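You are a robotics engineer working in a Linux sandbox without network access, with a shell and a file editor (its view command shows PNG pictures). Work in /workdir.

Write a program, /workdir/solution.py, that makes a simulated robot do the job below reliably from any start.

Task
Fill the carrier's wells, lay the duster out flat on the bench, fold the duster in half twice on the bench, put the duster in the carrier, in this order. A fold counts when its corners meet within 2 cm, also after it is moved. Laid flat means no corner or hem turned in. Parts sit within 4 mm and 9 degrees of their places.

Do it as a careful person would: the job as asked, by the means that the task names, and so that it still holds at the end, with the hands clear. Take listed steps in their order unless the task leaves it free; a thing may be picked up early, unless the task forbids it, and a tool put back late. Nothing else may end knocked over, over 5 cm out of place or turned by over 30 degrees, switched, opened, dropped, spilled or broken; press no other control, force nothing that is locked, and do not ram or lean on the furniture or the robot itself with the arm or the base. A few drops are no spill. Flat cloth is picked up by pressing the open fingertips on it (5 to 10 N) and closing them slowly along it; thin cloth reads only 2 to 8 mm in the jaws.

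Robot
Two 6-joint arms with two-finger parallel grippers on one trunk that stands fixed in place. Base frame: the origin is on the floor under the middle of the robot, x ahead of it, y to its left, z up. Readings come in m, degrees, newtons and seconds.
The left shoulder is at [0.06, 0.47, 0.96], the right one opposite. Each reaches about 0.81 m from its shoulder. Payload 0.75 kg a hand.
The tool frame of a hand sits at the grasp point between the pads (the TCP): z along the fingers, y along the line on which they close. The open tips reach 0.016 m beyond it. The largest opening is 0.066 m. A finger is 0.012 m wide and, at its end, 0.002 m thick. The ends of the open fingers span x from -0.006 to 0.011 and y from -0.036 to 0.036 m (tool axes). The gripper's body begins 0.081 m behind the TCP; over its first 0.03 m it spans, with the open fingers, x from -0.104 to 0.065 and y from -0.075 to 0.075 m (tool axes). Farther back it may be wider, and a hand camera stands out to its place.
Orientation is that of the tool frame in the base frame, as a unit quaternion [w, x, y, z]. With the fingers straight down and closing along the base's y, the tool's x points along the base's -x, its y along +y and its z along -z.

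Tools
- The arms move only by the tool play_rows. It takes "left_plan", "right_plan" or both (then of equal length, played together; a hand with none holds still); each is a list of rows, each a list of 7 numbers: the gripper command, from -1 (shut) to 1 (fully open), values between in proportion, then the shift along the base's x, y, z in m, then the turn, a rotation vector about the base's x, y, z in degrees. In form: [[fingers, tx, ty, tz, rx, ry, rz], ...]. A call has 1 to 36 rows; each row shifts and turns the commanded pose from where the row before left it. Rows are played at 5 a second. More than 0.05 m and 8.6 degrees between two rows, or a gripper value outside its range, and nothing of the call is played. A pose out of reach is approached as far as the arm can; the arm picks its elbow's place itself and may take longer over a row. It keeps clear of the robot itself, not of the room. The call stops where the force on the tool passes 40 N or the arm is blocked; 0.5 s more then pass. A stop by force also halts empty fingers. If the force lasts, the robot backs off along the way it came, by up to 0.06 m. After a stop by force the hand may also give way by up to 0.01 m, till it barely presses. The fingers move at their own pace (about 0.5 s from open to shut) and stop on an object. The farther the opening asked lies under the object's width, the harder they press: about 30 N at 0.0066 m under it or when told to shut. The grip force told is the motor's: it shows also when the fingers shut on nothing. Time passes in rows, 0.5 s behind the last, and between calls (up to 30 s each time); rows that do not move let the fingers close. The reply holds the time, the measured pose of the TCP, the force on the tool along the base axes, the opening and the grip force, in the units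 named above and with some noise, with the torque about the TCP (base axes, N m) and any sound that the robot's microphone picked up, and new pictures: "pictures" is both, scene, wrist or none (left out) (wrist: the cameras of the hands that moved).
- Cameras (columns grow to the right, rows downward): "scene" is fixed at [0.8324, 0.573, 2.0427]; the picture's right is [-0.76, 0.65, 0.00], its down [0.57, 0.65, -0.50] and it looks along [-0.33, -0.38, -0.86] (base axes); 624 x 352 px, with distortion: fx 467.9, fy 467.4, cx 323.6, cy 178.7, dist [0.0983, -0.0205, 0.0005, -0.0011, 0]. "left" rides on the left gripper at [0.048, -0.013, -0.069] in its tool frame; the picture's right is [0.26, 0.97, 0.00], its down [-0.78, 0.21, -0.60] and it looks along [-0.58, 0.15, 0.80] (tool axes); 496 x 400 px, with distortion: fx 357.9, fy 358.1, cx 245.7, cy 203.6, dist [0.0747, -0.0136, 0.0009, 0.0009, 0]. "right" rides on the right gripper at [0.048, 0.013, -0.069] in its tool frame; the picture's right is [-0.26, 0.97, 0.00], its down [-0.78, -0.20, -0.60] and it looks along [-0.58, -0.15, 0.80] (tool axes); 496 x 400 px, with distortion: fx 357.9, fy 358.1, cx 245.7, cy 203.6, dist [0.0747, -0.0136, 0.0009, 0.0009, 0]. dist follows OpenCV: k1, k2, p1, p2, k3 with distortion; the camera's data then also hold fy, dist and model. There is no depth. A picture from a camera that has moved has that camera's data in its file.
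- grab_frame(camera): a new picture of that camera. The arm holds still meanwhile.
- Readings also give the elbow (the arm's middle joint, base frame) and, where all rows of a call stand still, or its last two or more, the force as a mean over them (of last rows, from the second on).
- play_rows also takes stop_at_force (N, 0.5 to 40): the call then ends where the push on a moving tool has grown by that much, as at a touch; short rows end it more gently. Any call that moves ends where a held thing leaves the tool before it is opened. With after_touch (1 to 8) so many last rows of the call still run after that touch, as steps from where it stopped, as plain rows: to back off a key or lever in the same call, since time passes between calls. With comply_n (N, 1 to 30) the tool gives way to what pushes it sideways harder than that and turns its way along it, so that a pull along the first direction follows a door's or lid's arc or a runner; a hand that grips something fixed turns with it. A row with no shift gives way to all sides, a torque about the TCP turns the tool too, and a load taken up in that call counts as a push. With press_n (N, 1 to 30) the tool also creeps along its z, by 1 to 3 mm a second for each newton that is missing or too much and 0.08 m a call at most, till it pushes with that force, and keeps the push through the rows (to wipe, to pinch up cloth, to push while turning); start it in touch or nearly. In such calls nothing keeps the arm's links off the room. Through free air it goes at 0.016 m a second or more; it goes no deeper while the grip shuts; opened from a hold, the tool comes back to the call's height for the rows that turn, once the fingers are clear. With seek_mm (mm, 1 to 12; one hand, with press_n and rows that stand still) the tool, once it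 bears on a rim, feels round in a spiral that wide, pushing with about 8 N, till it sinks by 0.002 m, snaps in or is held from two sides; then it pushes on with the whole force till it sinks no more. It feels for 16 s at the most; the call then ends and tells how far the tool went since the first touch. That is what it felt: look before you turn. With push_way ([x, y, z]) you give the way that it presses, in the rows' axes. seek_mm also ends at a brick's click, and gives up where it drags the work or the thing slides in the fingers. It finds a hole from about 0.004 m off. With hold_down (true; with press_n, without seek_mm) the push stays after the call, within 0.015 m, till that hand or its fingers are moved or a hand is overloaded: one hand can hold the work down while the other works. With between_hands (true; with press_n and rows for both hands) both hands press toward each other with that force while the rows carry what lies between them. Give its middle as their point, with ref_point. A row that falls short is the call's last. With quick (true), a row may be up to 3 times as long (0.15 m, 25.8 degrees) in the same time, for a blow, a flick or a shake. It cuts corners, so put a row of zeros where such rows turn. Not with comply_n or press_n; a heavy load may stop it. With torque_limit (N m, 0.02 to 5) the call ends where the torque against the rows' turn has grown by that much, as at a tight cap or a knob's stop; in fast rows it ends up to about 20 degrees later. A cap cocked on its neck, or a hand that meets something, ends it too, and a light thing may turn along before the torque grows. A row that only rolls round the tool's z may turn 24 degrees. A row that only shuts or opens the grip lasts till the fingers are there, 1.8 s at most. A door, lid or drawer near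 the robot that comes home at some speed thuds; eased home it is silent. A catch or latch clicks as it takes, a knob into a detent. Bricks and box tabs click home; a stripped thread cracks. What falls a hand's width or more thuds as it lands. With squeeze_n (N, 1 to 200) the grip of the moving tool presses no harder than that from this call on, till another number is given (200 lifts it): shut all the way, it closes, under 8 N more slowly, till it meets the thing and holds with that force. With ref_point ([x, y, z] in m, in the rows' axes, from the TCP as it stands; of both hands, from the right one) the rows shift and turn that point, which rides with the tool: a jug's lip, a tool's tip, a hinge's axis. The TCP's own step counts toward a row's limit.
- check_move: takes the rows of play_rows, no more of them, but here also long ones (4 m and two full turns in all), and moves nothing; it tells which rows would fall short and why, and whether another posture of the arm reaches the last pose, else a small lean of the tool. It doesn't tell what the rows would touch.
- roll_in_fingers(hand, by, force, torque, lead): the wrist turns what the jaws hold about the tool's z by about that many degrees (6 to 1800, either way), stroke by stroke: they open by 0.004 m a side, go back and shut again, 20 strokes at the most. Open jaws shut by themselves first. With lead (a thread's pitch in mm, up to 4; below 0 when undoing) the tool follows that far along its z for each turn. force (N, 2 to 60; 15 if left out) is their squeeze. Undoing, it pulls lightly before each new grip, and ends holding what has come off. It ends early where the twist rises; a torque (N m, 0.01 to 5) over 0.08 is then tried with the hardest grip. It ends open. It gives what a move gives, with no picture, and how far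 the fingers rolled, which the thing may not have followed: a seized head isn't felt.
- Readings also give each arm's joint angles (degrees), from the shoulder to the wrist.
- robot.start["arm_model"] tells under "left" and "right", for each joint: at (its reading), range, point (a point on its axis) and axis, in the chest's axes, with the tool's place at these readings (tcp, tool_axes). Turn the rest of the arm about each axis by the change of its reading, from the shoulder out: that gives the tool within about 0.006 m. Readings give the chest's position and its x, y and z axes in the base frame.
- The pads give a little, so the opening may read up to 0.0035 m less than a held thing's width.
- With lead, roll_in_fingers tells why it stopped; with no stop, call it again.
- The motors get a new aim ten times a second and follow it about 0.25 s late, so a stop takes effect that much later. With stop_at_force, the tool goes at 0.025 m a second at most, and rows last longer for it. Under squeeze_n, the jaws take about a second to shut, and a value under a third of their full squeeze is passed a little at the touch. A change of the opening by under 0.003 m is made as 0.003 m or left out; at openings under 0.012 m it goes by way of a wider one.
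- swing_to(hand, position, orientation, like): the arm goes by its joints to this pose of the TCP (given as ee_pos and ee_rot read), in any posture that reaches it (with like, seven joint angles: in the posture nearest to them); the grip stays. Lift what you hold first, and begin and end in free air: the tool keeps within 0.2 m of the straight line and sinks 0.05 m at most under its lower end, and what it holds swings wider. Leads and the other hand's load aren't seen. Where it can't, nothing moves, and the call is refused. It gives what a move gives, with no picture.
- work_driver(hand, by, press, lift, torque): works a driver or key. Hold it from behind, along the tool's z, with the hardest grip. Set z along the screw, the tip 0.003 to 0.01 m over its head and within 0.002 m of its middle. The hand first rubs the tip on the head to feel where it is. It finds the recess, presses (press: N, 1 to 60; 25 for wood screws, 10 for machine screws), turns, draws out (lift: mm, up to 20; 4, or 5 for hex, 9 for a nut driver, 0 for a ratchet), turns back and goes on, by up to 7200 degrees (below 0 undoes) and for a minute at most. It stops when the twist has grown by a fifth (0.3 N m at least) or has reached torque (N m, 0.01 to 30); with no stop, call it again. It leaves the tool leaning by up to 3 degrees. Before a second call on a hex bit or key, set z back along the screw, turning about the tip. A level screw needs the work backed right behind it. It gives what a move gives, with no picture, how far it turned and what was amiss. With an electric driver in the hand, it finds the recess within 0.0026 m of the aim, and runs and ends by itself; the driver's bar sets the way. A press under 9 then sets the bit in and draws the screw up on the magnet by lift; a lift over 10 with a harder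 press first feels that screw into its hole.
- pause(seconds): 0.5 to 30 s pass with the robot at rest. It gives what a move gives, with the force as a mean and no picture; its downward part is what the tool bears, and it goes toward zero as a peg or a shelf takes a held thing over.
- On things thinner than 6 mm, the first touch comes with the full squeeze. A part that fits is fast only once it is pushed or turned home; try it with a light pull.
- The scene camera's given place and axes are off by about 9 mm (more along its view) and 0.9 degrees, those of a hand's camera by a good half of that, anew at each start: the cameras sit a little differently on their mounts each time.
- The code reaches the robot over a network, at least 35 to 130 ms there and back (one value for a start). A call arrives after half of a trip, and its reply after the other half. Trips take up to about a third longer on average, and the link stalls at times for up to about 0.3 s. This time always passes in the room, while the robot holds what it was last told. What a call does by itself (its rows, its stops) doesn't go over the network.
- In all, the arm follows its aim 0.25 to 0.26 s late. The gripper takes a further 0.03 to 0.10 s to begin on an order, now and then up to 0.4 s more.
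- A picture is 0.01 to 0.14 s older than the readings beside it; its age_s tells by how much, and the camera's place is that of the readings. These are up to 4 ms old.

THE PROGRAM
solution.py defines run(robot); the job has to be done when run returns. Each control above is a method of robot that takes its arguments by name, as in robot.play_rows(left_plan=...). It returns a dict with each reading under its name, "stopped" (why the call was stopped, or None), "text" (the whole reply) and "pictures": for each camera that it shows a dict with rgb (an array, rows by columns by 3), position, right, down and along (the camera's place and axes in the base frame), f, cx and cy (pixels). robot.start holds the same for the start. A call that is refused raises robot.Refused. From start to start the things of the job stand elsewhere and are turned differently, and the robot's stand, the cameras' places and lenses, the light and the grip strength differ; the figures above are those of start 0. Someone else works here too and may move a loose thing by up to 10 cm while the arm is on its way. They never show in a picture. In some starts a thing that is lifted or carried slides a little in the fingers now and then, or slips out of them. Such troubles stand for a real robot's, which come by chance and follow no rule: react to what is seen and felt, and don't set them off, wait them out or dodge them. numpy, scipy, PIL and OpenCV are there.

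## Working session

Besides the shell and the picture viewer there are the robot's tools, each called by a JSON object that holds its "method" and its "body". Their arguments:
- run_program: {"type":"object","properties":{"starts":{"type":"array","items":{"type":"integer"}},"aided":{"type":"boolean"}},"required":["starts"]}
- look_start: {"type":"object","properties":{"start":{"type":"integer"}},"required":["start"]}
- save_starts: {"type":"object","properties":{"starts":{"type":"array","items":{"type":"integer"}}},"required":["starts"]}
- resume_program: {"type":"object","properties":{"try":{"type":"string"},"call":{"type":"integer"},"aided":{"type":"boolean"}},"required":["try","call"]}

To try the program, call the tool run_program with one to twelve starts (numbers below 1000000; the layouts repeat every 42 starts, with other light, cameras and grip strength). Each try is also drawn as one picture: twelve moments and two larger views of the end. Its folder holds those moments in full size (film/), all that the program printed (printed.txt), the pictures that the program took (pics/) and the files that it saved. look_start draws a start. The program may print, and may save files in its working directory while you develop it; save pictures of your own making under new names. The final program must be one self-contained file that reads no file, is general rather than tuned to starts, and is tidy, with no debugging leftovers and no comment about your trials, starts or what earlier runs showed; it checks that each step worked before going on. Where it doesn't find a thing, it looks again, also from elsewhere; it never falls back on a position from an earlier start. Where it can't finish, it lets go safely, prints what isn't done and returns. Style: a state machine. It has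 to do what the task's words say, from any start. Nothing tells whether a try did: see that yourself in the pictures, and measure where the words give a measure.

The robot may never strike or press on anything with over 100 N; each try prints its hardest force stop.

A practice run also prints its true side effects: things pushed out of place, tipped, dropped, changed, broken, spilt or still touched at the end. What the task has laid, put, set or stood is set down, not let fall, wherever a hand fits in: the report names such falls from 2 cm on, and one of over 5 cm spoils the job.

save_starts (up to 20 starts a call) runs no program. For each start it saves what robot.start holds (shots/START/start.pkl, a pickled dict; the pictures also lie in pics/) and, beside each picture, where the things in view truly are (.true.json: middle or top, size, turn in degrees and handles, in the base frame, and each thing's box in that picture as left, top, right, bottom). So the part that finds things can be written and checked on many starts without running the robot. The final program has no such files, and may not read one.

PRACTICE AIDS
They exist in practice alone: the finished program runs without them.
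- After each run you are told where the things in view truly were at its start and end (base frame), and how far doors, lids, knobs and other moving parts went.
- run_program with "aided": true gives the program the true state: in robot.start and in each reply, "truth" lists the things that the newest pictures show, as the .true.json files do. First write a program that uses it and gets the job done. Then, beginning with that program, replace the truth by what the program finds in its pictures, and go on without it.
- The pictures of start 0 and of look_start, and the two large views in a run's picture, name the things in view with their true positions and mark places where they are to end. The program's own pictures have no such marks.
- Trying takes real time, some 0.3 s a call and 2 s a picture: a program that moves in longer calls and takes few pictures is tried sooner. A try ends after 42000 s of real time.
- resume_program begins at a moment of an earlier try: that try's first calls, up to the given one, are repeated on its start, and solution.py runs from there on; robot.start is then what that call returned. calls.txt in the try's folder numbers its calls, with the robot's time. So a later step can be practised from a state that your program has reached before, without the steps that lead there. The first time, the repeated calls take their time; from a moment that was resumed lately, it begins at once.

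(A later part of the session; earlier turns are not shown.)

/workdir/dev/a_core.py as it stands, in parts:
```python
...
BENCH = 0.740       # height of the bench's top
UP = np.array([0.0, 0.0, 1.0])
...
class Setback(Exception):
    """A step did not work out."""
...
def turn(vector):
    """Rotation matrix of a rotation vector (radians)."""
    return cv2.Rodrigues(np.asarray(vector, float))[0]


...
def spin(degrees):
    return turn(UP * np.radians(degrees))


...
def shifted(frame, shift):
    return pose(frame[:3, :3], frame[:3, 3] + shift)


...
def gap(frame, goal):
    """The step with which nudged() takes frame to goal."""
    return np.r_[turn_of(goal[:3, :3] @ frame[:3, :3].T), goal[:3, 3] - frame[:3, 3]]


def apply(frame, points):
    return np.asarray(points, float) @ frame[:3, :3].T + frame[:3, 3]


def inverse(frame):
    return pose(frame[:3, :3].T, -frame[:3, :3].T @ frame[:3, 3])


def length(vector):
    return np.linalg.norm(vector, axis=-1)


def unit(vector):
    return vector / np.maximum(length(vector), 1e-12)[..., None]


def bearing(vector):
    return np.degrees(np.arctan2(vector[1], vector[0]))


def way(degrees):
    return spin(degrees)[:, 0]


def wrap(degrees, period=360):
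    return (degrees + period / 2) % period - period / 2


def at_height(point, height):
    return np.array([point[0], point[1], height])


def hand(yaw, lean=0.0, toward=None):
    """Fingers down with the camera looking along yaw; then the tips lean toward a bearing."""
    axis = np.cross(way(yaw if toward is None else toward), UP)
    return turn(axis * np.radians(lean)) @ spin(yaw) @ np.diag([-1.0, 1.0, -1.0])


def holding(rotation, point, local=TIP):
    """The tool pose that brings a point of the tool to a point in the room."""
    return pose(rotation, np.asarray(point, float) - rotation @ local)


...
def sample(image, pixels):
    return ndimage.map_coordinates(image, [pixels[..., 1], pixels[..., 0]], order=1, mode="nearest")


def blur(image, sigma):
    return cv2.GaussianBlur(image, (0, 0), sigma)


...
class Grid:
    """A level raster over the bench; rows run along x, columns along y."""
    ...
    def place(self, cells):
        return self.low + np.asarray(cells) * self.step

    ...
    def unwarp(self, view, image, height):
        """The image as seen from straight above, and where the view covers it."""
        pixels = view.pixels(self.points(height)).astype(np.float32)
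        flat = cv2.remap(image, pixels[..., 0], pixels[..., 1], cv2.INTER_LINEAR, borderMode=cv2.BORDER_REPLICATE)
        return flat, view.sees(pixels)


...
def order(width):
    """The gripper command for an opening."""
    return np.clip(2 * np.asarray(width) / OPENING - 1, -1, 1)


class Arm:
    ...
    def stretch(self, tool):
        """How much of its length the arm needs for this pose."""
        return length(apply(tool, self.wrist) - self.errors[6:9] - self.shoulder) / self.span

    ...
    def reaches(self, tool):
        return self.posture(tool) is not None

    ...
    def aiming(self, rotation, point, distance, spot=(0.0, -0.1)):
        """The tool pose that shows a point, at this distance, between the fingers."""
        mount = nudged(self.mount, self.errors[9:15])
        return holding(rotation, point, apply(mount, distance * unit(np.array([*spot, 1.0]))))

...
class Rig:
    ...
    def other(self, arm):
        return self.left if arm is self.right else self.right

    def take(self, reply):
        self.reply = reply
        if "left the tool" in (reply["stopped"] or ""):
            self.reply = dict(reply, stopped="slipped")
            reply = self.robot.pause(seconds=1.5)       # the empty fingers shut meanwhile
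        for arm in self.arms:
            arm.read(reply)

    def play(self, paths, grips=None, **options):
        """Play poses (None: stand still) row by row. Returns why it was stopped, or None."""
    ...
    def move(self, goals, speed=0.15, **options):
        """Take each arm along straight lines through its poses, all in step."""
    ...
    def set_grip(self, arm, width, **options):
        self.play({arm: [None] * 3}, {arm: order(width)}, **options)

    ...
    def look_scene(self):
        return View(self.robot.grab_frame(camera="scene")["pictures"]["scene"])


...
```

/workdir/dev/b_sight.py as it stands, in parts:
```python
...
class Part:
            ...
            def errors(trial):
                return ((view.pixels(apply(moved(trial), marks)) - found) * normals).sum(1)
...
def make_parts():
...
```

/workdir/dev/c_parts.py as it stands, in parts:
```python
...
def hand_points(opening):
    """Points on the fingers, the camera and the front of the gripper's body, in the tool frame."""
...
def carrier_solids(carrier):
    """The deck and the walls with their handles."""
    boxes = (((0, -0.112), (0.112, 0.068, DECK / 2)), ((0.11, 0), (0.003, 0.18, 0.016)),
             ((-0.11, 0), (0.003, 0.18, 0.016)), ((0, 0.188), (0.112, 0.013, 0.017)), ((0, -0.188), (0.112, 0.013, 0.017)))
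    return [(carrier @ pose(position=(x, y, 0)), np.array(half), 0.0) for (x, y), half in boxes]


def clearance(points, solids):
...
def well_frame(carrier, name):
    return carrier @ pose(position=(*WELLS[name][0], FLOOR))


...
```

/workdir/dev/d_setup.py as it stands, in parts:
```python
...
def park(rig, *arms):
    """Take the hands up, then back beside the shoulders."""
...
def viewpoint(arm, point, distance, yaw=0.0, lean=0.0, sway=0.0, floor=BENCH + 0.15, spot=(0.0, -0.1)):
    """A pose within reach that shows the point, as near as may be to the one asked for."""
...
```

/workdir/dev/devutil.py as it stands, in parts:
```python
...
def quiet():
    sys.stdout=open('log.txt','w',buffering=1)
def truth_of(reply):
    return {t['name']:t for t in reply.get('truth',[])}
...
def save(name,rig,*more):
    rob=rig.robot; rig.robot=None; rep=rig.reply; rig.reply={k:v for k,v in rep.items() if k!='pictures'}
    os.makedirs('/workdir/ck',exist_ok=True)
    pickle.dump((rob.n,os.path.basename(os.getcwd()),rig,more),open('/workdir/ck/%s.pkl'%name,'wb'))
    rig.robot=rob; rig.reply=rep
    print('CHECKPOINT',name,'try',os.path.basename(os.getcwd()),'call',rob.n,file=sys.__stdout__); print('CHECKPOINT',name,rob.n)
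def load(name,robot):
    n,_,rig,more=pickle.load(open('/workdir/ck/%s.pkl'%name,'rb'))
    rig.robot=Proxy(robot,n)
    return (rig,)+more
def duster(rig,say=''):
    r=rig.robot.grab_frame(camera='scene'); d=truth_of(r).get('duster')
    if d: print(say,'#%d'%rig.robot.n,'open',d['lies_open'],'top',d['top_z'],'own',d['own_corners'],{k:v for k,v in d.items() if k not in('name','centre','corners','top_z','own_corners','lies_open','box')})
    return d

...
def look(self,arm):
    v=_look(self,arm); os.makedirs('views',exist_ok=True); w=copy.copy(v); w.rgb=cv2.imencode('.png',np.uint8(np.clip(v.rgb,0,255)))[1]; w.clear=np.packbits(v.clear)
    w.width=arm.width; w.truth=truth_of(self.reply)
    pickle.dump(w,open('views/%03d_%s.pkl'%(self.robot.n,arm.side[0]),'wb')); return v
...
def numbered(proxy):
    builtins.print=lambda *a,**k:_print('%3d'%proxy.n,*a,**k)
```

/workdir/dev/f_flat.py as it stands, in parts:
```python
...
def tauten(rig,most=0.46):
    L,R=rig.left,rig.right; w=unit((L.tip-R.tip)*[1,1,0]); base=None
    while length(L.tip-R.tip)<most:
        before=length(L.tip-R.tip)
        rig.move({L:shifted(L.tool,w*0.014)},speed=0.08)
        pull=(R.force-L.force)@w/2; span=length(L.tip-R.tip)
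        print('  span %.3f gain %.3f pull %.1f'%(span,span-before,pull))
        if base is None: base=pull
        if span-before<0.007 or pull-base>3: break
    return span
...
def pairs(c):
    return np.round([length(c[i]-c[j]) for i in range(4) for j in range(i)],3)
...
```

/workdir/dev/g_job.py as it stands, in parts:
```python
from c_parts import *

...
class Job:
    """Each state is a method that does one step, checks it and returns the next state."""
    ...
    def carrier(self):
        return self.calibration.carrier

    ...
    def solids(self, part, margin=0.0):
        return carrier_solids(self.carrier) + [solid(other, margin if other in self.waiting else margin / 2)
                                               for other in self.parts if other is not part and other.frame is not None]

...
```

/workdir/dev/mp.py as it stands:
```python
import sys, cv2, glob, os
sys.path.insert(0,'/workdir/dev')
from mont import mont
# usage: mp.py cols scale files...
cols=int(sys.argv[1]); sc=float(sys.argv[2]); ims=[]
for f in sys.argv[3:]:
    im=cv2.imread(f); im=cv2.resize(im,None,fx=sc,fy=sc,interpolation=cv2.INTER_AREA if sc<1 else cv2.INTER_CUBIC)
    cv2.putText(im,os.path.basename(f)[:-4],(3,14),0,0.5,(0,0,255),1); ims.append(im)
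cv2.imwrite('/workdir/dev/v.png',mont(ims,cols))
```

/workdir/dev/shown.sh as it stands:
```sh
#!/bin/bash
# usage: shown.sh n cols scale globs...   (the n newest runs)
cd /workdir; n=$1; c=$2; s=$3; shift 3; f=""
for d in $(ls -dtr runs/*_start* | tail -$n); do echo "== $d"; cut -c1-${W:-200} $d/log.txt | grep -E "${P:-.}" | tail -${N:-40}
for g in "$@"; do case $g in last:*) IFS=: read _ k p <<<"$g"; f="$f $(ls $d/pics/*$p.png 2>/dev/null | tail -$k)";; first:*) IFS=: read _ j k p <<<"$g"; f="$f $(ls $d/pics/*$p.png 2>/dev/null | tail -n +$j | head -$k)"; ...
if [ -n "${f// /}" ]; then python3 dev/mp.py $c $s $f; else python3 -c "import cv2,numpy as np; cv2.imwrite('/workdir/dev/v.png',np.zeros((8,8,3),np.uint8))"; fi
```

View /workdir/start0/pics/000_scene.png

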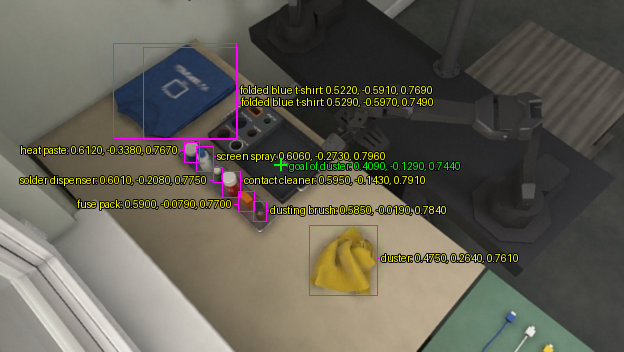

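```bash
cd /workdir/dev; mkdir -p old; cp e_cloth.py old/e_cloth_v1.py; cp g_job.py old/g_job_v1.py
cat > e_cloth.py <<'EOF'
from c_parts import *


# ---------------------------------------------------------------- seeing the duster

SIDE = 0.335        # of the square duster


def yellowness(view):
    """Above zero where the picture shows the duster's colour."""
    red, green, blue = np.moveaxis(blur(view.rgb, 0.7), -1, 0)
    hue = np.minimum(green - 0.62 * red, 1.08 * red - green) / (green + 12)
    strength = (green - blue) / (green + 20)
    pale = view.clear & (strength < 0.27) & (hue > 0) & (green > 90)
    bench = np.percentile(strength[pale], 70) if pale.sum() > 500 else 0.17
    return np.minimum(strength - bench - 0.13, 2 * hue)


Tip = collections.namedtuple("Tip", "point inward angle index")


class Outline:
    """The duster from straight above, pieced together from views."""

    def __init__(self, middle, half, step=0.002, height=BENCH + 0.003):
        self.grid, self.height = Grid(middle[:2] - half, middle[:2] + half, step), height
        self.colour = np.full(self.grid.shape, -0.2, np.float32)
        self.creases = np.zeros(self.grid.shape, np.float32)
        self.known = np.zeros(self.grid.shape, bool)
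        self.mask = self.known.copy()
        self.field = np.full(self.grid.shape, -1.0)
        self.rim = np.zeros((0, 3))

    def add(self, view):
        colour, seen = self.grid.unwarp(view, yellowness(view), self.height)
        shade = self.grid.unwarp(view, np.log(blur(view.rgb[..., 0], 1.5) + 10), self.height)[0]
        fresh = seen & ~self.known
        self.colour[fresh], self.known = colour[fresh], self.known | seen
        self.creases[fresh] = np.hypot(*np.gradient(shade, self.grid.step))[fresh]
        patches, count = ndimage.label(ndimage.binary_opening(self.colour > 0))
        if count:
            self.mask = ndimage.binary_fill_holes(patches == np.bincount(patches.ravel())[1:].argmax() + 1)
            self.field = ndimage.distance_transform_edt(self.mask) - ndimage.distance_transform_edt(~self.mask)
            contour = max(cv2.findContours(np.uint8(self.mask), cv2.RETR_EXTERNAL, cv2.CHAIN_APPROX_NONE)[0], key=len)
            self.rim = np.c_[self.grid.place(contour[:, 0, ::-1]), np.full(len(contour), BENCH)]
        return self

    @property
    def area(self):
        return self.mask.sum() * self.grid.step ** 2

    @property
    def middle(self):
        return at_height(self.grid.place(np.argwhere(self.mask).mean(0)), BENCH)

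    def read(self, raster, points):
        return sample(raster, self.grid.cells(np.atleast_2d(points))[..., ::-1])

    def depth(self, points):
        """How far inside the outline these points lie."""
        return self.read(self.field, points) * self.grid.step

    def unseen(self):
        """The middle of the longest stretch where the duster runs out of the views, or None."""
        edges, count = ndimage.label(self.mask & ndimage.binary_dilation(~self.known, iterations=2), np.ones((3, 3)))
        if not count:
            return None
        cells = np.argwhere(edges == np.bincount(edges.ravel())[1:].argmax() + 1)
        return at_height(self.grid.place(cells.mean(0)), BENCH)

    def tips(self, reach=0.03):
        """The corners of the outline."""
        if len(self.rim) * self.grid.step < 4 * reach:
            return []
        along = np.r_[0, np.cumsum(length(np.diff(self.rim, axis=0, append=self.rim[:1])))]

        def at(distances):
            return np.stack([np.interp(distances, along[:-1], c, period=along[-1]) for c in self.rim.T], -1)
        back, ahead = unit(at(along[:-1] - reach) - self.rim), unit(at(along[:-1] + reach) - self.rim)
        angles = np.degrees(np.arccos(np.clip((back * ahead).sum(1), -1, 1)))
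        inward = unit(back + ahead)
        hidden = self.read(np.float32(ndimage.binary_dilation(~self.known, iterations=3, border_value=1)), self.rim) > 0
        angles[hidden | (self.depth(self.rim + inward * reach / 3) < 0)] = 180
        sharpest = ndimage.minimum_filter1d(angles, int(reach / self.grid.step) | 1, mode="wrap")
        return [Tip(self.rim[i], inward[i], angles[i], i) for i in np.flatnonzero((angles == sharpest) & (angles < 135))]

    def roughness(self, tip):
        """How creased the cloth looks behind a tip."""
        points = np.array([tip.point + distance * way(bearing(tip.inward) + angle)
                           for distance in np.arange(0.012, 0.06, 0.003) for angle in range(-40, 41, 5)])
        points = points[self.depth(points) > 0.007]
        return self.read(self.creases, points).mean() if len(points) else np.inf

    def bulge(self, first, second):
        """How far the outline between two tips strays from the straight line."""
        rim = np.roll(self.rim, -first.index, 0) - first.point
        offsets, split = abs(rim @ np.cross(UP, unit(second.point - first.point))), second.index - first.index
        return min(offsets[:split].max(), offsets[split:].max())

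    def edge(self, point, inward, span=0.04):
        """Where a line through the point enters the duster, or None."""
        line = point + np.arange(-span, span, 0.0005)[:, None] * inward
        inside = np.flatnonzero(self.depth(line) > 0)
        if not len(inside) or inside[0] < 6 or not self.read(np.float32(self.known), line[inside[0] - 6]) > 0.99:
            return None
        return line[inside[0]]

    def corners(self):
        """Where the four sides, taken as straight, meet: near right, far right, far left, near left."""
        corners = np.c_[cv2.boxPoints(cv2.minAreaRect(np.float32(self.rim[:, :2]))), np.full(4, BENCH)]
        corners = corners[np.argsort([bearing(corner - corners.mean(0)) for corner in corners])]
        corners = np.roll(corners, -np.argmax(unit(np.roll(corners, -1, 0) - corners)[:, 0]), 0)
        lines = []
        for first, second in zip(corners, np.roll(corners, -1, 0)):
            inward = np.cross(UP, unit(second - first))
            fan = np.linspace(first, second, 30)[4:-4, None] + np.arange(-0.005, 0.1, 0.0005)[:, None] * inward
            points = fan[np.arange(len(fan)), (self.depth(fan) > 0).argmax(1)]
            dx, dy, x, y = cv2.fitLine(np.float32(points[:, :2] * 1000), cv2.DIST_HUBER, 3, 1e-2, 1e-3).ravel()
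            lines.append(np.array([-dy, dx, (dy * x - dx * y) / 1000]))
        crossings = np.cross(np.roll(lines, 1, 0), lines)
        return np.c_[crossings[:, :2] / crossings[:, 2:], np.full(4, BENCH)]


def overhead(arm, point, distance, yaw=0.0):
    """A pose that shows a point from as steeply above as the arm can reach."""
    toward, best = arm.toward(point), None
    for spot, lean in itertools.product((-0.15, -0.3), range(-25, 45, 5)):
        tool = arm.aiming(hand(toward + yaw, lean, toward), point, distance, (0.0, spot))
        steepness = unit(apply(tool, arm.mount[:3, 3]) - point)[2] + 0.1 * spot
        if (best is None or steepness > best[0]) and tool[2, 3] > BENCH + 0.09 and arm.stretch(tool) < 0.95 \
                and arm.reaches(tool):
            best = steepness, tool
    return viewpoint(arm, point, distance) if best is None else best[1]


def survey(rig, arm, expected):
    """Look until the whole outline of the duster has been seen."""
    outline, aim = Outline(expected, 0.55), expected
    for sway in (0, 0, 0, 15, -15, 0):
        rig.move({arm: [clear_of_bench(arm), overhead(arm, aim, 0.46, sway)]}, speed=0.3, grips={arm: 1})
        outline.add(rig.look(arm))
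        if outline.area < 0.002:
            raise Setback("the duster is not there")
        edge = outline.unseen()
        if edge is None:
            return outline
        aim = edge + 0.04 * unit(edge - outline.middle)
    raise Setback("the duster's outline is partly hidden")


def close_look(rig, arm, point):
    """The outline round a point, from just above it."""
    rig.move({arm: [clear_of_bench(arm), overhead(arm, point, 0.24)]}, speed=0.25, grips={arm: 1})
    return Outline(point, 0.09, 0.001).add(rig.look(arm))


# ---------------------------------------------------------------- taking hold of the duster

DOWN = [0, 0, -1]
ONE_LAYER, TWO_LAYERS = 0.0011, 0.0026      # least openings of fingers that have pinched so much


def yaw_of(arm):
    """The hand's yaw, were it stood upright."""
    axis = np.cross(arm.tool[:3, 2], -UP)
    return bearing(turn(unit(axis) * np.arccos(-arm.tool[2, 2])) @ arm.tool[:3, 1]) - 90


def easiest(arm, tools):
    """The first pose well within reach, else the least stretched one within reach at all."""
    return next((tool for tool in sorted(tools, key=lambda tool: max(arm.stretch(tool), 0.93)) if arm.reaches(tool)), None)


def aloft(arm, point, yaw):
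    """A pose with the fingertips at a point in the air, leaning as far as the reach needs."""
    leans = np.r_[np.arange(0, 50 + 600 * np.clip(point[2] - BENCH - 0.01, 0, 0.06), 5), -10, -20, -30]
    tool = easiest(arm, [holding(hand(yaw, lean, arm.toward(point)), point) for lean in leans])
    if tool is None:
        raise Setback("a place is out of reach")
    return tool


def astride(arm, point, closing, freedom=45):
    """A pose with both fingertips on the bench, closing along a bearing as nearly as reach allows, or None."""
    toward = arm.toward(point)
    for change in sorted(range(-freedom, freedom + 1, 15), key=abs):
        yaw = toward + wrap(closing + 90 + change - toward, 180)
        tool = easiest(arm, [holding(hand(yaw, lean), point) for lean in (*range(0, 46, 5), -10, -20)])
        if tool is not None:
            return tool
    return None


def clear_of_bench(arm, height=0.12):
    return arm.tool if arm.tip[2] > BENCH + height else aloft(arm, at_height(arm.tip, BENCH + height), yaw_of(arm))


def press_on(rig, arm, tool, opening, force):
    """Bring the open fingertips down to a pose and press them on what lies there."""
    if tool is None:
        raise Setback("a place on the duster is out of reach")
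    rig.move({arm: [shifted(tool, UP * 0.08), shifted(tool, UP * 0.045)]}, grips={arm: order(opening)}, squeeze_n=200)
    rig.move({arm: shifted(tool, UP * 0.025)}, speed=0.08)
    rig.move({arm: shifted(tool, UP * 0.009)}, speed=0.06)
    if length(gap(arm.tool, shifted(tool, UP * 0.009))[3:]) > 0.012:
        raise Setback("the hand did not get to the duster")
    rig.play({arm: [None] * 6}, press_n=force, push_way=DOWN)


def pinch(rig, arm, tool, opening, inward=np.zeros(3)):
    """Gather the cloth between the pressed fingertips; the one toward inward stays where it is."""
    press_on(rig, arm, tool, opening, 7)
    widths = np.r_[np.arange(opening - 0.005, 0.006, -0.005), 0, 0]
    steps = -np.diff(np.r_[opening + 0.006, np.maximum(widths, 0.004)]) / 2
    rows = [[float(order(width)), *map(float, step * inward), 0, 0, 0] for width, step in zip(widths, steps)]
    rig.take(rig.robot.play_rows(**{arm.side + "_plan": rows}, press_n=7, push_way=DOWN))
    arm.grip = -1.0
    if rig.reply["stopped"]:
        rig.set_grip(arm, 0)
    note(rig, 'pinched', arm)  # DEV


Hold = collections.namedtuple("Hold", "place inward")       # where it was taken; the cloth's side, from the hand's yaw


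def over_tip(arm, tip, inset=0.028):
    return astride(arm, tip.point + inset * tip.inward, bearing(tip.inward) + 90)


def take_tip(rig, arm, tip):
    """Look at a tip closely, pinch it across its diagonal and lift it a little."""
    for inset in (0.028, 0.032, 0.036):
        outline = close_look(rig, arm, tip.point + 0.02 * tip.inward)
        near = [other for other in outline.tips() if length(other.point - tip.point) < 0.05]
        if not near:
            raise Setback("the duster's corner is no longer where it was seen")
        tip = min(near, key=lambda other: length(other.point - tip.point) + other.angle / 2000)
        draw(rig, outline, 'tip', [tip.point + inset * tip.inward])  # DEV
        pinch(rig, arm, over_tip(arm, tip, inset), 0.032)
        hold = Hold(arm.tip, wrap(bearing(tip.inward) - yaw_of(arm)))
        rig.move({arm: shifted(arm.tool, UP * 0.025)}, speed=0.08)
        note(rig, 'lifted', arm)  # DEV
        if arm.width > ONE_LAYER:
            return hold
    raise Setback("the fingers got no hold of the duster")


def carry(rig, holds, legs, speed=0.2):
    """Take each held corner through (point, bearing of the cloth from there) legs."""
    goals = {arm: [aloft(arm, point, toward - holds[arm].inward) for point, toward in legs[arm]] for arm in legs}
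    rig.move(goals, speed)
    for arm in legs:
        note(rig, 'carried', arm, goals[arm][-1])  # DEV
        if arm.width < ONE_LAYER:
            raise Setback("the duster slipped out of the fingers")
        if length(gap(arm.tool, goals[arm][-1])[3:]) > 0.04:
            raise Setback("a hand that carries the duster was held up")


def release(rig, holds, opening=0.03):
    """Open the fingers that hold the cloth and lift them off it."""
    rig.play({arm: [None] * 3 for arm in holds}, dict.fromkeys(holds, order(opening)))
    rig.move({arm: clear_of_bench(arm) for arm in holds})
    holds.clear()


# ---------------------------------------------------------------- laying the duster out

def lane(carrier, beside):
    """A frame for the work left of the carrier: the origin where the duster's near right corner is to lie."""
    far = apply(carrier, (0.2, beside, 0))
    frame = holding(spin(min(bearing(carrier[:3, 0]), 0.0)), far, np.array([0.325, 0, 0]))
    return shifted(frame, frame[:3, 0] * max(0.0, 0.245 - frame[0, 3]))


def drag(rig, holds, arm, tip, goal, toward):
    """Pull a tip low over the bench to a goal."""
    holds[arm] = take_tip(rig, arm, tip)
    carry(rig, holds, {arm: [(at_height(goal + 0.3 * (arm.tip - goal), BENCH + 0.03), toward),
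                             (at_height(goal, BENCH + 0.014), toward)]})
    release(rig, holds)


def carry_hem(rig, holds, frame, span, legs, speed=0.2):
    """Both hands carry a hem along the frame through (x, height, angle of the corners' diagonals) legs."""
    heading = bearing(frame[:3, 0])
    carry(rig, holds, {arm: [(apply(frame, (x, 0.03 + y, z)), heading + side * angle) for x, z, angle in legs]
                       for arm, y, side in ((rig.right, 0.0, 1), (rig.left, span, -1))}, speed)


def tauten(rig, holds):
    """Draw the left hand away until the cloth between the hands is taut. Returns their distance."""
    left, right = rig.left, rig.right
    away, pulls = unit(at_height(left.tip - right.tip, 0)), []
    while len(pulls) < 18:
        before = length(left.tip - right.tip)
        rig.move({left: shifted(left.tool, away * 0.014)}, speed=0.08)
        pulls.append((right.force - left.force) @ away / 2)
        print('   span %.3f gain %.3f pull %.1f' % (length(left.tip - right.tip), length(left.tip - right.tip) - before, pulls[-1]))  # DEV
        if min(left.width, right.width) < ONE_LAYER:
            raise Setback("the duster slipped out of the fingers")
        if length(left.tip - right.tip) - before < 0.007 or pulls[-1] - pulls[0] > 3:
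            break
    return length(left.tip - right.tip) - 0.004


def hang_up(rig, holds, frame, right_tip, left_tip, angle):
    """Lift the duster by two tips till it hangs free and taut. Returns the hands' distance."""
    rig.move({rig.left: clear_of_bench(rig.left)})
    park(rig, rig.left)
    holds[rig.right] = take_tip(rig, rig.right, right_tip)
    holds[rig.left] = take_tip(rig, rig.left, left_tip)
    span = np.clip(length(rig.left.tip - rig.right.tip) - 0.02, 0.2, 0.25)
    carry(rig, holds, {arm: [(arm.tip + UP * 0.1, yaw_of(arm) + hold.inward)] for arm, hold in holds.items()})
    carry_hem(rig, holds, frame, span, [(0.08, 0.37, angle)])
    return tauten(rig, holds)


def lay_out(rig, holds, frame, span, solids):
    """Draw the hanging duster over the bench's edge and on along the bench until it lies."""
    arm, reach = rig.right, SIDE - 0.03
    for height in np.arange(0.02, 0.07, 0.005):
        try:
            last = aloft(arm, apply(frame, (reach, 0.03, height)), bearing(frame[:3, 0]) + 125 - holds[arm].inward)
        except Setback:
            continue
        if arm.stretch(last) < 0.96 and clearance(apply(last, hand_points(0.03)), solids) > 0.004:
            break
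    print('   release height', height)  # DEV
    carry_hem(rig, holds, frame, span, [(-0.065, 0.36, 110), (-0.065, 0.27, 110)])
    carry_hem(rig, holds, frame, span, [(0.045, 0.26, 125), (0.155, 0.19, 125), (0.245, 0.09, 125), (reach, height, 125)])
    release(rig, holds)
EOF
cat >> devutil.py <<'EOF'

def note(rig,say,arm,goal=None):
    T=arm.tool
    print('  ',say,arm.side[0],'t=%.0f'%rig.reply['time'],'tip',arm.tip.round(3),'lean %.0f'%np.degrees(np.arccos(-T[2,2])),'str %.2f'%arm.stretch(T),'F',arm.force,'w %.1f'%(arm.width*1e3),'' if goal is None else 'miss %s'%(gap(T,goal)[3:]*1e3).round(),(rig.reply['stopped'] or '')[:60])
def true_duster(rig):
    d=truth_of(rig.reply).get('duster')
    return (np.array(d['own_corners']),d) if d else (None,None)
def draw(rig,o,name,marks=(),size=None):
    big=o.grid.shape[0]>300; size=size or (480 if big else 300)
    im=np.ascontiguousarray(o.rgb[...,::-1]); lo=np.zeros(2)
    if big and o.area>0:
        m=o.grid.cells(o.middle).astype(int); h=int(0.24/o.grid.step); lo=np.maximum(m-h,0); im=im[lo[0]:lo[0]+2*h,lo[1]:lo[1]+2*h]
    k=size/im.shape[0]; im=cv2.resize(im,None,fx=k,fy=k,interpolation=cv2.INTER_CUBIC)
    im=np.ascontiguousarray(im[::-1,::-1]); H=np.array(im.shape[:2])
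    P=lambda p:tuple(int(v) for v in (H-(o.grid.cells(p)-lo+0.5)*k)[::-1])
    for t in o.tips(): cv2.line(im,P(t.point),P(t.point+t.inward*0.012),(255,0,0),1); cv2.putText(im,'%d/%.0f'%(t.angle,min(o.roughness(t),99)),P(t.point-t.inward*0.012),0,0.4,(255,0,0),1)
    c,d=true_duster(rig)
    if c is not None:
        for i,q in enumerate(c): cv2.circle(im,P(q),3,(0,0,255),1); cv2.putText(im,str(i),P(q-0.004),0,0.4,(0,0,255),1)
        if big: print('   TRUE open',d['lies_open'],'top',d['top_z'],'pairs(01 12 23 30 02 13)',np.round([length(c[i]-c[j])*1e3 for i,j in ((0,1),(1,2),(2,3),(3,0),(0,2),(1,3))]),'z',((c[:,2]-BENCH)*1e3).round())
    for q in marks: cv2.drawMarker(im,P(q),(0,160,0),0,8)
    cv2.putText(im,'%d %s'%(rig.robot.n,name),(3,14),0,0.5,(0,0,255),1)
    cv2.imwrite('%s_%04d_%s.png'%('top' if big else 'near',rig.robot.n,name),im)
    if big:
        os.makedirs('outl',exist_ok=True); pickle.dump((o.grid.low,o.grid.step,np.float16(o.colour),np.float16(o.creases),np.packbits(o.known),c,d),__import__('gzip').open('outl/%04d_%s.pkl.gz'%(rig.robot.n,name),'wb',1))
builtins.note=note; builtins.draw=draw
def hook_outline(Outline):
    _add=Outline.add
    def add(self,view):
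        f,seen=self.grid.unwarp(view,view.rgb,self.height)
        if not hasattr(self,'rgb'): self.rgb=np.zeros(self.grid.shape+(3,),np.uint8)
        m=seen&~self.known; self.rgb[m]=np.clip(f[m],0,255)
        return _add(self,view)
    Outline.add=add
EOF
cat > devjob.py <<'EOF'
from devutil import *
from g_job import *
hook_outline(Outline)
START=os.getcwd().split('start')[-1]
def resumed(name,robot):
    job=Job.__new__(Job); got=load(name,robot)
    if isinstance(got[1],dict): job.rig=got[0]; job.__dict__.update(got[1])
    else:
        job.rig,job.calibration=got; job.parts=make_parts(); job.waiting=[]
        for p in job.parts: p.frame=well_frame(job.carrier,p.name); p.fallen=False; p.handled=True
    fresh=Job.__new__(Job); fresh.forget() if hasattr(fresh,'forget') else None
    for k,v in DEFAULTS().items(): job.__dict__.setdefault(k,v)
    job.setbacks=collections.Counter(); numbered(job.rig.robot); return job
def DEFAULTS(): return dict(holds={},folds=None,outline=None,tried=[],held=None,goals=None)
def keep(job,name): save(name+'_'+START,job.rig,{k:v for k,v in job.__dict__.items() if k not in('rig','setbacks')})
EOF
sed -i 's/^from c_parts import \*/from e_cloth import */' g_job.py
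cat > ../solution.py <<'EOF'
import sys; sys.path.insert(0,'/workdir/dev')
from devjob import *
def run(robot):
    quiet(); job=resumed({'0':'filledb_0'}.get(START,'filled_'+START),robot); rig=job.rig; L,R=rig.left,rig.right; C=job.carrier; holds={}
    park(rig,L,R)
    o=Outline(np.array([0.5,0.1,BENCH]),0.7,0.004).add(rig.look_scene()); print('scene',o.middle,o.area)
    o=survey(rig,L,o.middle); draw(rig,o,'heap')
    T=o.tips()
    for t in T: print(apply(inverse(C),t.point)-[0,.065,0],'%.0f'%t.angle,'rough %.1f'%o.roughness(t))
    for a,b in itertools.combinations(T,2): print('%.0f %.0f  d %.3f bulge %.3f'%(a.angle,b.angle,length(a.point-b.point),o.bulge(a,b)))
    t=min(T,key=lambda t:length(t.point-apply(C,(0.224,0.425,0)))); goal=apply(C,(0.04,0.265,0))
    drag(rig,holds,L,t,goal,R.toward(goal)+15)
    o=survey(rig,L,(o.middle+goal)/2); draw(rig,o,'dragged'); T=o.tips()
    for t in T: print(apply(inverse(C),t.point)-[0,.065,0],'%.0f'%t.angle,'rough %.1f'%o.roughness(t))
    for a,b in itertools.combinations(T,2): print('%.0f %.0f  d %.3f bulge %.3f'%(a.angle,b.angle,length(a.point-b.point),o.bulge(a,b)))
    job.outline=o; keep(job,'dragged')
    c,_=true_duster(rig); a,b=[min(T,key=lambda t:length(t.point-c[i])) for i in (2,3)]
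    F=lane(C,0.225); print(F)
    span=hang_up(rig,holds,F,a,b,110)
    lay_out(rig,holds,F,span,job.solids(None)); park(rig,R)
    o=survey(rig,L,apply(F,(SIDE/2,SIDE/2,0))); q=o.corners(); draw(rig,o,'laid',q); print(o.area,length(q-np.roll(q,1,0)),o.depth(q),apply(inverse(F),q))
    job.outline=o; keep(job,'laid')
EOF
```

```text
(no output)
```

{"method": "resume_program", "body": {"try": "069_start0", "call": 300, "aided": true}}

```text
start 0: the program crashed; ended at 563 s after 52 calls; force stops 0; side effects: hc cloth is still touched; picture: runs/070_start0/film.png
truly, at the start (base frame, m): screen spray middle [0.606, -0.273, 0.796], turned -85.0 degrees; contact cleaner middle [0.595, -0.143, 0.791], turned -85.0 degrees; dusting brush middle [0.585, -0.019, 0.784], turned -85.0 degrees; heat paste middle [0.612, -0.338, 0.767], turned -85.0 degrees; solder dispenser middle [0.601, -0.208, 0.775], turned -85.0 degrees; fuse pack middle [0.59, -0.079, 0.77], turned -85.0 degrees; duster middle [0.475, 0.264, 0.761], its own corners [[0.448, 0.268, 0.741], [0.4, 0.195, 0.761], [0.602, 0.248, 0.741], [0.502, 0.373, 0.742]], 24% lying open; bench top [0.594, -0.098, 0.74], turned -85.0 degrees; carrier top [0.409, -0.129, 0.744], turned -85.0 degrees; folded blue t-shirt middle [0.522, -0.591, 0.769], turned -84.0 degrees; folded blue t-shirt middle [0.529, -0.597, 0.749], turned -87.0 degrees
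truly, at the end (base frame, m): screen spray middle [0.495, -0.266, 0.796], turned -140.0 degrees; contact cleaner middle [0.5, -0.329, 0.791], turned -100.0 degrees; dusting brush middle [0.426, -0.272, 0.784], turned -49.0 degrees; heat paste middle [0.433, -0.335, 0.767], turned -52.0 degrees; solder dispenser middle [0.356, -0.279, 0.775], turned -80.0 degrees; fuse pack middle [0.362, -0.341, 0.77], turned -85.0 degrees; duster middle [0.191, 0.202, 0.887], its own corners [[0.219, 0.347, 0.744], [0.182, 0.052, 0.725], [0.203, 0.058, 1.031], [0.206, 0.345, 0.991]], 10% lying open; bench top [0.594, -0.098, 0.74], turned -85.0 degrees; carrier top [0.409, -0.128, 0.744], turned -85.0 degrees; blue plug middle [0.261, 0.661, 0.746], turned -85.0 degrees
319 CHECKPOINT dragged_0 try 070_start0 call 319
352 Traceback (most recent call last):
352   File "<frozen runpy>", line 203, in _run_module_as_main
352   File "<frozen runpy>", line 88, in _run_code
352   File "solution.py", line 20, in run
    lay_out(rig,holds,F,span,job.solids(None)); park(rig,R)
    ~~~~~~~^^^^^^^^^^^^^^^^^^^^^^^^^^^^^^^^^^^
352   File "/workdir/dev/e_cloth.py", line 331, in lay_out
    carry_hem(rig, holds, frame, span, [(0.045, 0.26, 125), (0.155, 0.19, 125), (0.245, 0.09, 125), (reach, height, 125)])
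    ~~~~~~~~~^^^^^^^^^^^^^^^^^^^^^^^^^^^^^^^^^^^^^^^^^^^^^^^^^^^^^^^^^^^^^^^^^^^^^^^^^^^^^^^^^^^^^^^^^^^^^^^^^^^^^^^^^^^^^
352   File "/workdir/dev/e_cloth.py", line 287, in carry_hem
    carry(rig, holds, {arm: [(apply(frame, (x, 0.03 + y, z)), heading + side * angle) for x, z, angle in legs]
    ~~~~~^^^^^^^^^^^^^^^^^^^^^^^^^^^^^^^^^^^^^^^^^^^^^^^^^^^^^^^^^^^^^^^^^^^^^^^^^^^^^^^^^^^^^^^^^^^^^^^^^^^^^
                       for arm, y, side in ((rig.right, 0.0, 1), (rig.left, span, -1))}, speed)
                       ^^^^^^^^^^^^^^^^^^^^^^^^^^^^^^^^^^^^^^^^^^^^^^^^^^^^^^^^^^^^^^^^^^^^^^^^
352   File "/workdir/dev/e_cloth.py", line 250, in carry
    goals = {arm: [aloft(arm, point, toward - holds[arm].inward) for point, toward in legs[arm]] for arm in legs}
                   ~~~~~^^^^^^^^^^^^^^^^^^^^^^^^^^^^^^^^^^^^^^^^
352   File "/workdir/dev/e_cloth.py", line 179, in aloft
    raise Setback("a place is out of reach")
352 a_core.Setback: a place is out of reach
```

```bash
cd /workdir; N=90 dev/shown.sh 1 3 1 'top_*.png' 'near_*.png'
```

```text
== runs/070_start0
302 scene [0.4753 0.2565 0.74  ] 0.027232
304    TRUE open 0.24 top 0.809 pairs(01 12 23 30 02 13) [ 90. 210. 160. 118. 155. 206.] z [ 1. 21.  1.  2.]
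304 [0.024 0.322 0.   ] 107 rough 15.9
304 [0.2308 0.344  0.    ] 122 rough 6.3
304 [0.2363 0.3616 0.    ] 111 rough 5.9
304 [0.1351 0.4889 0.    ] 99 rough 13.0
304 [0.0653 0.4489 0.    ] 119 rough 32.5
304 [0.0631 0.4471 0.    ] 119 rough 33.1
304 [0.0262 0.3921 0.    ] 132 rough 37.7
304 107 122  d 0.208 bulge 0.028
304 107 111  d 0.216 bulge 0.038
304 107 99  d 0.200 bulge 0.039
304 107 119  d 0.133 bulge 0.020
304 107 119  d 0.131 bulge 0.019
304 107 132  d 0.070 bulge 0.007
304 122 111  d 0.018 bulge 0.005
304 122 99  d 0.174 bulge 0.017
304 122 119  d 0.196 bulge 0.073
304 122 119  d 0.197 bulge 0.075
304 122 132  d 0.210 bulge 0.071
304 111 99  d 0.163 bulge 0.011
304 111 119  d 0.192 bulge 0.069
304 111 119  d 0.193 bulge 0.071
304 111 132  d 0.212 bulge 0.075
304 99 119  d 0.080 bulge 0.014
304 99 119  d 0.083 bulge 0.014
304 99 132  d 0.146 bulge 0.017
304 119 119  d 0.003 bulge 0.000
304 119 132  d 0.069 bulge 0.002
304 119 132  d 0.066 bulge 0.002
311    pinched l t=490 tip [0.592 0.244 0.747] lean 6 str 0.91 F [-1.34  1.08  8.36] w 2.0  
312    lifted l t=491 tip [0.587 0.244 0.764] lean 5 str 0.91 F [ 5.  -1.8 -3.1] w 2.0  
313    carried l t=495 tip [0.429 0.072 0.754] lean 2 str 0.89 F [-4.5  4.3  1. ] w 2.0 miss [ 3. -0. -0.] 
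319    TRUE open 0.35 top 0.797 pairs(01 12 23 30 02 13) [ 94. 185. 279. 172. 225. 251.] z [ 1. 21.  6.  2.]
319 [0.0183 0.1682 0.    ] 74 rough 16.4
319 [0.2348 0.348  0.    ] 95 rough 2.9
319 [0.149  0.3997 0.    ] 131 rough 10.6
319 [0.0964 0.4404 0.    ] 117 rough 56.3
319 [-0.0058  0.3511  0.    ] 116 rough 18.9
319 74 95  d 0.281 bulge 0.033
319 74 131  d 0.266 bulge 0.106
319 74 117  d 0.283 bulge 0.074
319 74 116  d 0.184 bulge 0.035
319 95 131  d 0.100 bulge 0.007
319 95 117  d 0.166 bulge 0.022
319 95 116  d 0.241 bulge 0.091
319 131 117  d 0.067 bulge 0.019
319 131 116  d 0.162 bulge 0.058
319 117 116  d 0.136 bulge 0.023
319 CHECKPOINT dragged_0 319
319 [[1.     0.     0.     0.2698]
 [0.     1.     0.     0.0465]
 [0.     0.     1.     0.74  ]
 [0.     0.     0.     1.    ]]
328    pinched r t=521 tip [0.419 0.077 0.751] lean 37 str 0.92 F [-1.12 -1.57  7.95] w 2.4  
329    lifted r t=522 tip [0.415 0.07  0.761] lean 35 str 0.91 F [ 6.   6.1 -4.7] w 2.4  
336    pinched l t=540 tip [0.596 0.221 0.748] lean 11 str 0.92 F [-5.01  3.02  8.43] w 0.0  
337    lifted l t=541 tip [0.59  0.222 0.763] lean 10 str 0.92 F [ 0.8 -0.1 -2.6] w 0.0  
344    pinched l t=552 tip [0.606 0.213 0.749] lean 15 str 0.91 F [-3.6   1.6   7.82] w 2.0  
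345    lifted l t=554 tip [0.604 0.213 0.767] lean 15 str 0.92 F [ 1.8 -2.1 -2.4] w 2.0  
346    carried r t=555 tip [0.413 0.076 0.863] lean 30 str 0.92 F [ 0.8 -0.3 -2.9] w 2.4 miss [ 2. -6. -1.] 
346    carried l t=555 tip [0.606 0.213 0.865] lean 15 str 0.92 F [ 0.  -0.5 -2.3] w 2.0 miss [-2. -0.  2.] 
347    carried r t=558 tip [0.354 0.079 1.111] lean 50 str 0.91 F [ 0.6 -0.2 -3.3] w 2.4 miss [-4. -2. -1.] 
347    carried l t=558 tip [0.353 0.29  1.124] lean 1 str 0.84 F [ 1.8 -1.2 -1.7] w 1.7 miss [ -3.   4. -14.] 
348    span 0.225 gain 0.013 pull 1.5
349    span 0.238 gain 0.013 pull 2.3
350    span 0.247 gain 0.009 pull 3.5
351    span 0.253 gain 0.006 pull 6.7
351    release height 0.06500000000000002
352    carried r t=563 tip [0.206 0.076 1.018] lean 21 str 0.92 F [-3.2 -0.8 -2.7] w 2.4 miss [-1.  1. -8.] 
352    carried l t=563 tip [0.202 0.329 1.014] lean 0 str 0.55 F [ 0.4 -6.5  2.3] w 1.7 miss [ 3. -4. -4.] 
```

View /workdir/dev/v.png

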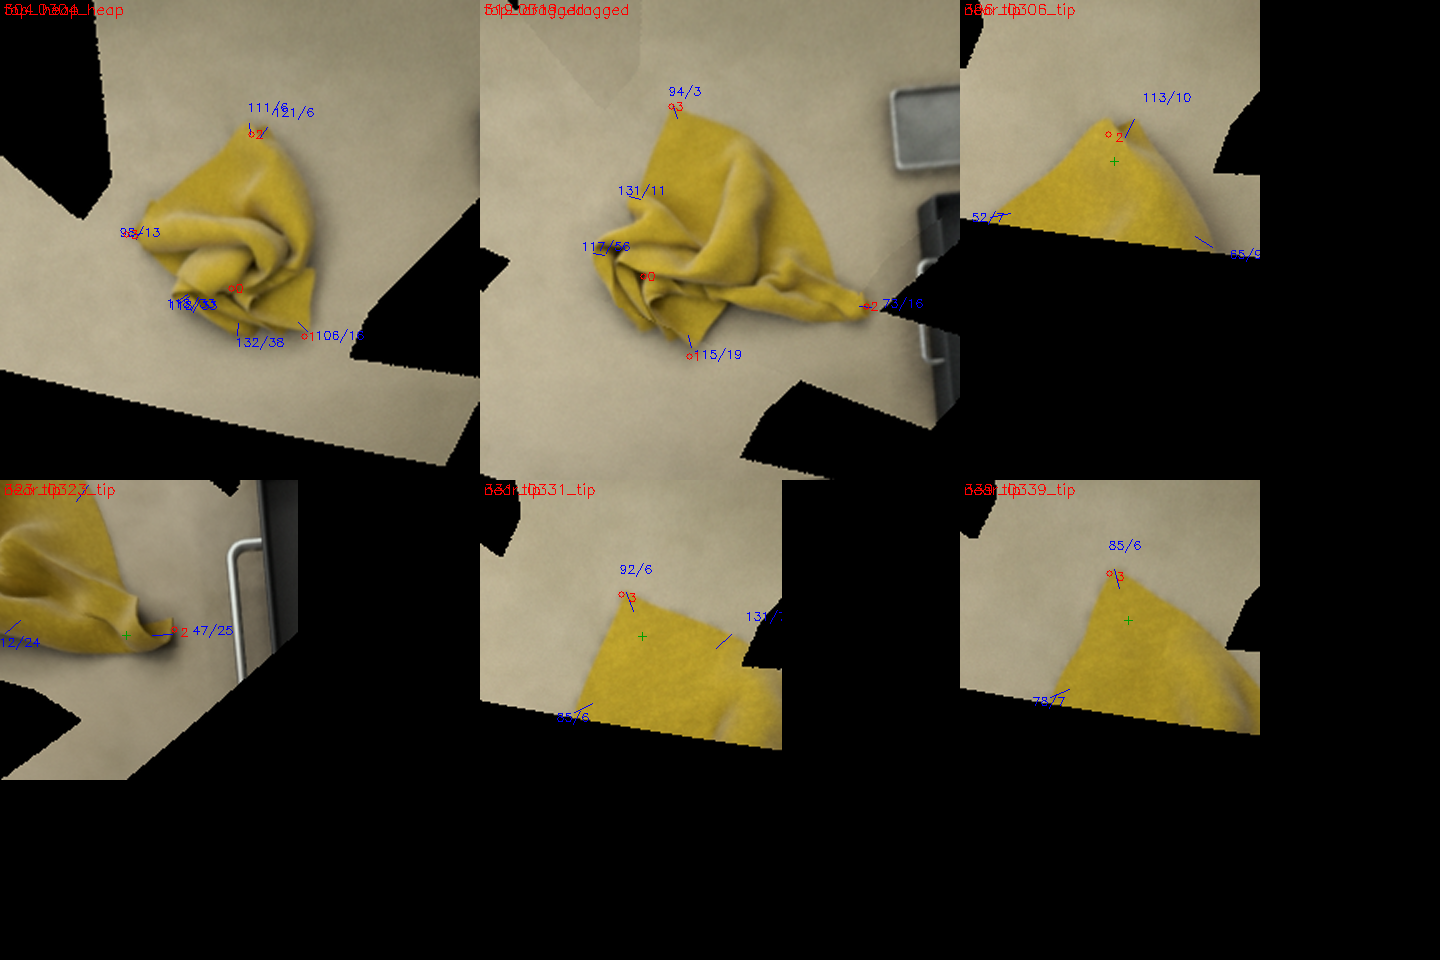

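```bash
cd /workdir/dev; cat > t40.py <<'EOF'
from devjob import *
lay=pickle.load(open('/workdir/ck/layouts.pkl','rb'))
for name in ('filledb_0','filled_32','filled_13','filled_34'):
    n,_,rig,(cal,)=pickle.load(open('/workdir/ck/%s.pkl'%name,'rb')); R=rig.right; C=cal.carrier
    print(name,R.errors[6:9],R.shoulder,apply(C,(0,0.065,0)),bearing(C[:3,0]))
    C=lay[0]
    for y in (0.18,0.19):
      for z in (0.02,0.04,0.06):
        row=[]
        for yaw in (125,100,80):
            best=None
            for x in np.arange(0.22,0.05,-0.005):
                p=apply(C,(x,y+0.065,z))
                for lean in range(40,80,5):
                    T=holding(hand(yaw,lean,R.toward(p)),p)
                    if R.stretch(T)<0.955 and clearance(apply(T,hand_points(0.03)),carrier_solids(C))>0.003 and R.reaches(T): best=(round(x,3),lean); break
                if best: break
            row.append(best)
        print(y,z,[(float(a),b) for a,b in row])
    if name=='filled_32': break
print(sorted((round(float(length((apply(C,(0.18,0.255,0))-R.shoulder)[:2])),3),S) for S,C in lay.items()))
EOF
python3 t40.py
```

```text
filledb_0 [-0.0077  0.0018 -0.0083] [ 0.0599 -0.47    0.9599] [ 0.4096 -0.1304  0.74  ] 5.027138592626966Traceback (most recent call last):
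  File "/workdir/dev/t40.py", line 19, in <module>
    print(y,z,[(float(a),b) for a,b in row])
                                ^^^
TypeError: cannot unpack non-iterable NoneType object
```

```bash
cd /workdir/dev; sed -i 's/best=None/best=(0,0)/; s/if best: break/if best[1]: break/' t40.py; python3 t40.py; python3 -c "
import pickle; l=pickle.load(open('/workdir/ck/layouts.pkl','rb')); print(l[0])"
```

```text
filledb_0 [-0.0077  0.0018 -0.0083] [ 0.0599 -0.47    0.9599] [ 0.4096 -0.1304  0.74  ] 5.027138592626966
0.18 0.02 [(0.0, 0), (0.13, 40), (0.13, 40)]
0.18 0.04 [(0.165, 50), (0.165, 50), (0.165, 50)]
0.18 0.06 [(0.185, 55), (0.185, 55), (0.185, 55)]
0.19 0.02 [(0.0, 0), (0.125, 40), (0.12, 40)]
0.19 0.04 [(0.155, 50), (0.145, 45), (0.155, 50)]
0.19 0.06 [(0.175, 55), (0.175, 55), (0.175, 55)]
filled_32 [-0.0029  0.0041 -0.0073] [ 0.0602 -0.47    0.96  ] [ 0.3939 -0.1411  0.74  ] -3.9369212221906005
0.18 0.02 [(0.0, 0), (0.14, 40), (0.135, 40)]
0.18 0.04 [(0.17, 50), (0.17, 50), (0.17, 50)]
0.18 0.06 [(0.19, 55), (0.19, 55), (0.19, 55)]
0.19 0.02 [(0.0, 0), (0.13, 40), (0.125, 40)]
0.19 0.04 [(0.16, 50), (0.15, 45), (0.16, 50)]
0.19 0.06 [(0.18, 55), (0.18, 55), (0.18, 55)]
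[(0.614, 3), (0.617, 10), (0.631, 13), (0.639, 9), (0.648, 38), (0.655, 22), (0.659, 34), (0.659, 37), (0.66, 25), (0.66, 33), (0.663, 15), (0.665, 17), (0.667, 26), (0.667, 40), (0.67, 36), (0.671, 2), (0.671, 41), (0.673, 19), (0.674, 35), (0.679, 16), (0.68, 1), (0.68, 18), (0.681, 11), (0.682, 14), (0.687, 5), (0.688, 7), (0.689, 27), (0.691, 12), (0.693, 39), (0.695, 28), (0.697, 29), (0.701, 31), (0.706, 6), (0.708, 4), (0.708, 30), (0.709, 24), (0.722, 23), (0.728, 20), (0.739, 21), (0.741, 8), (0.742, 32), (0.748, 0)]
[[ 0.9961947  -0.08715574  0.          0.41466512]
 [ 0.08715574  0.9961947   0.         -0.19375266]
 [ 0.          0.          1.          0.74      ]
 [ 0.          0.          0.          1.        ]]
```

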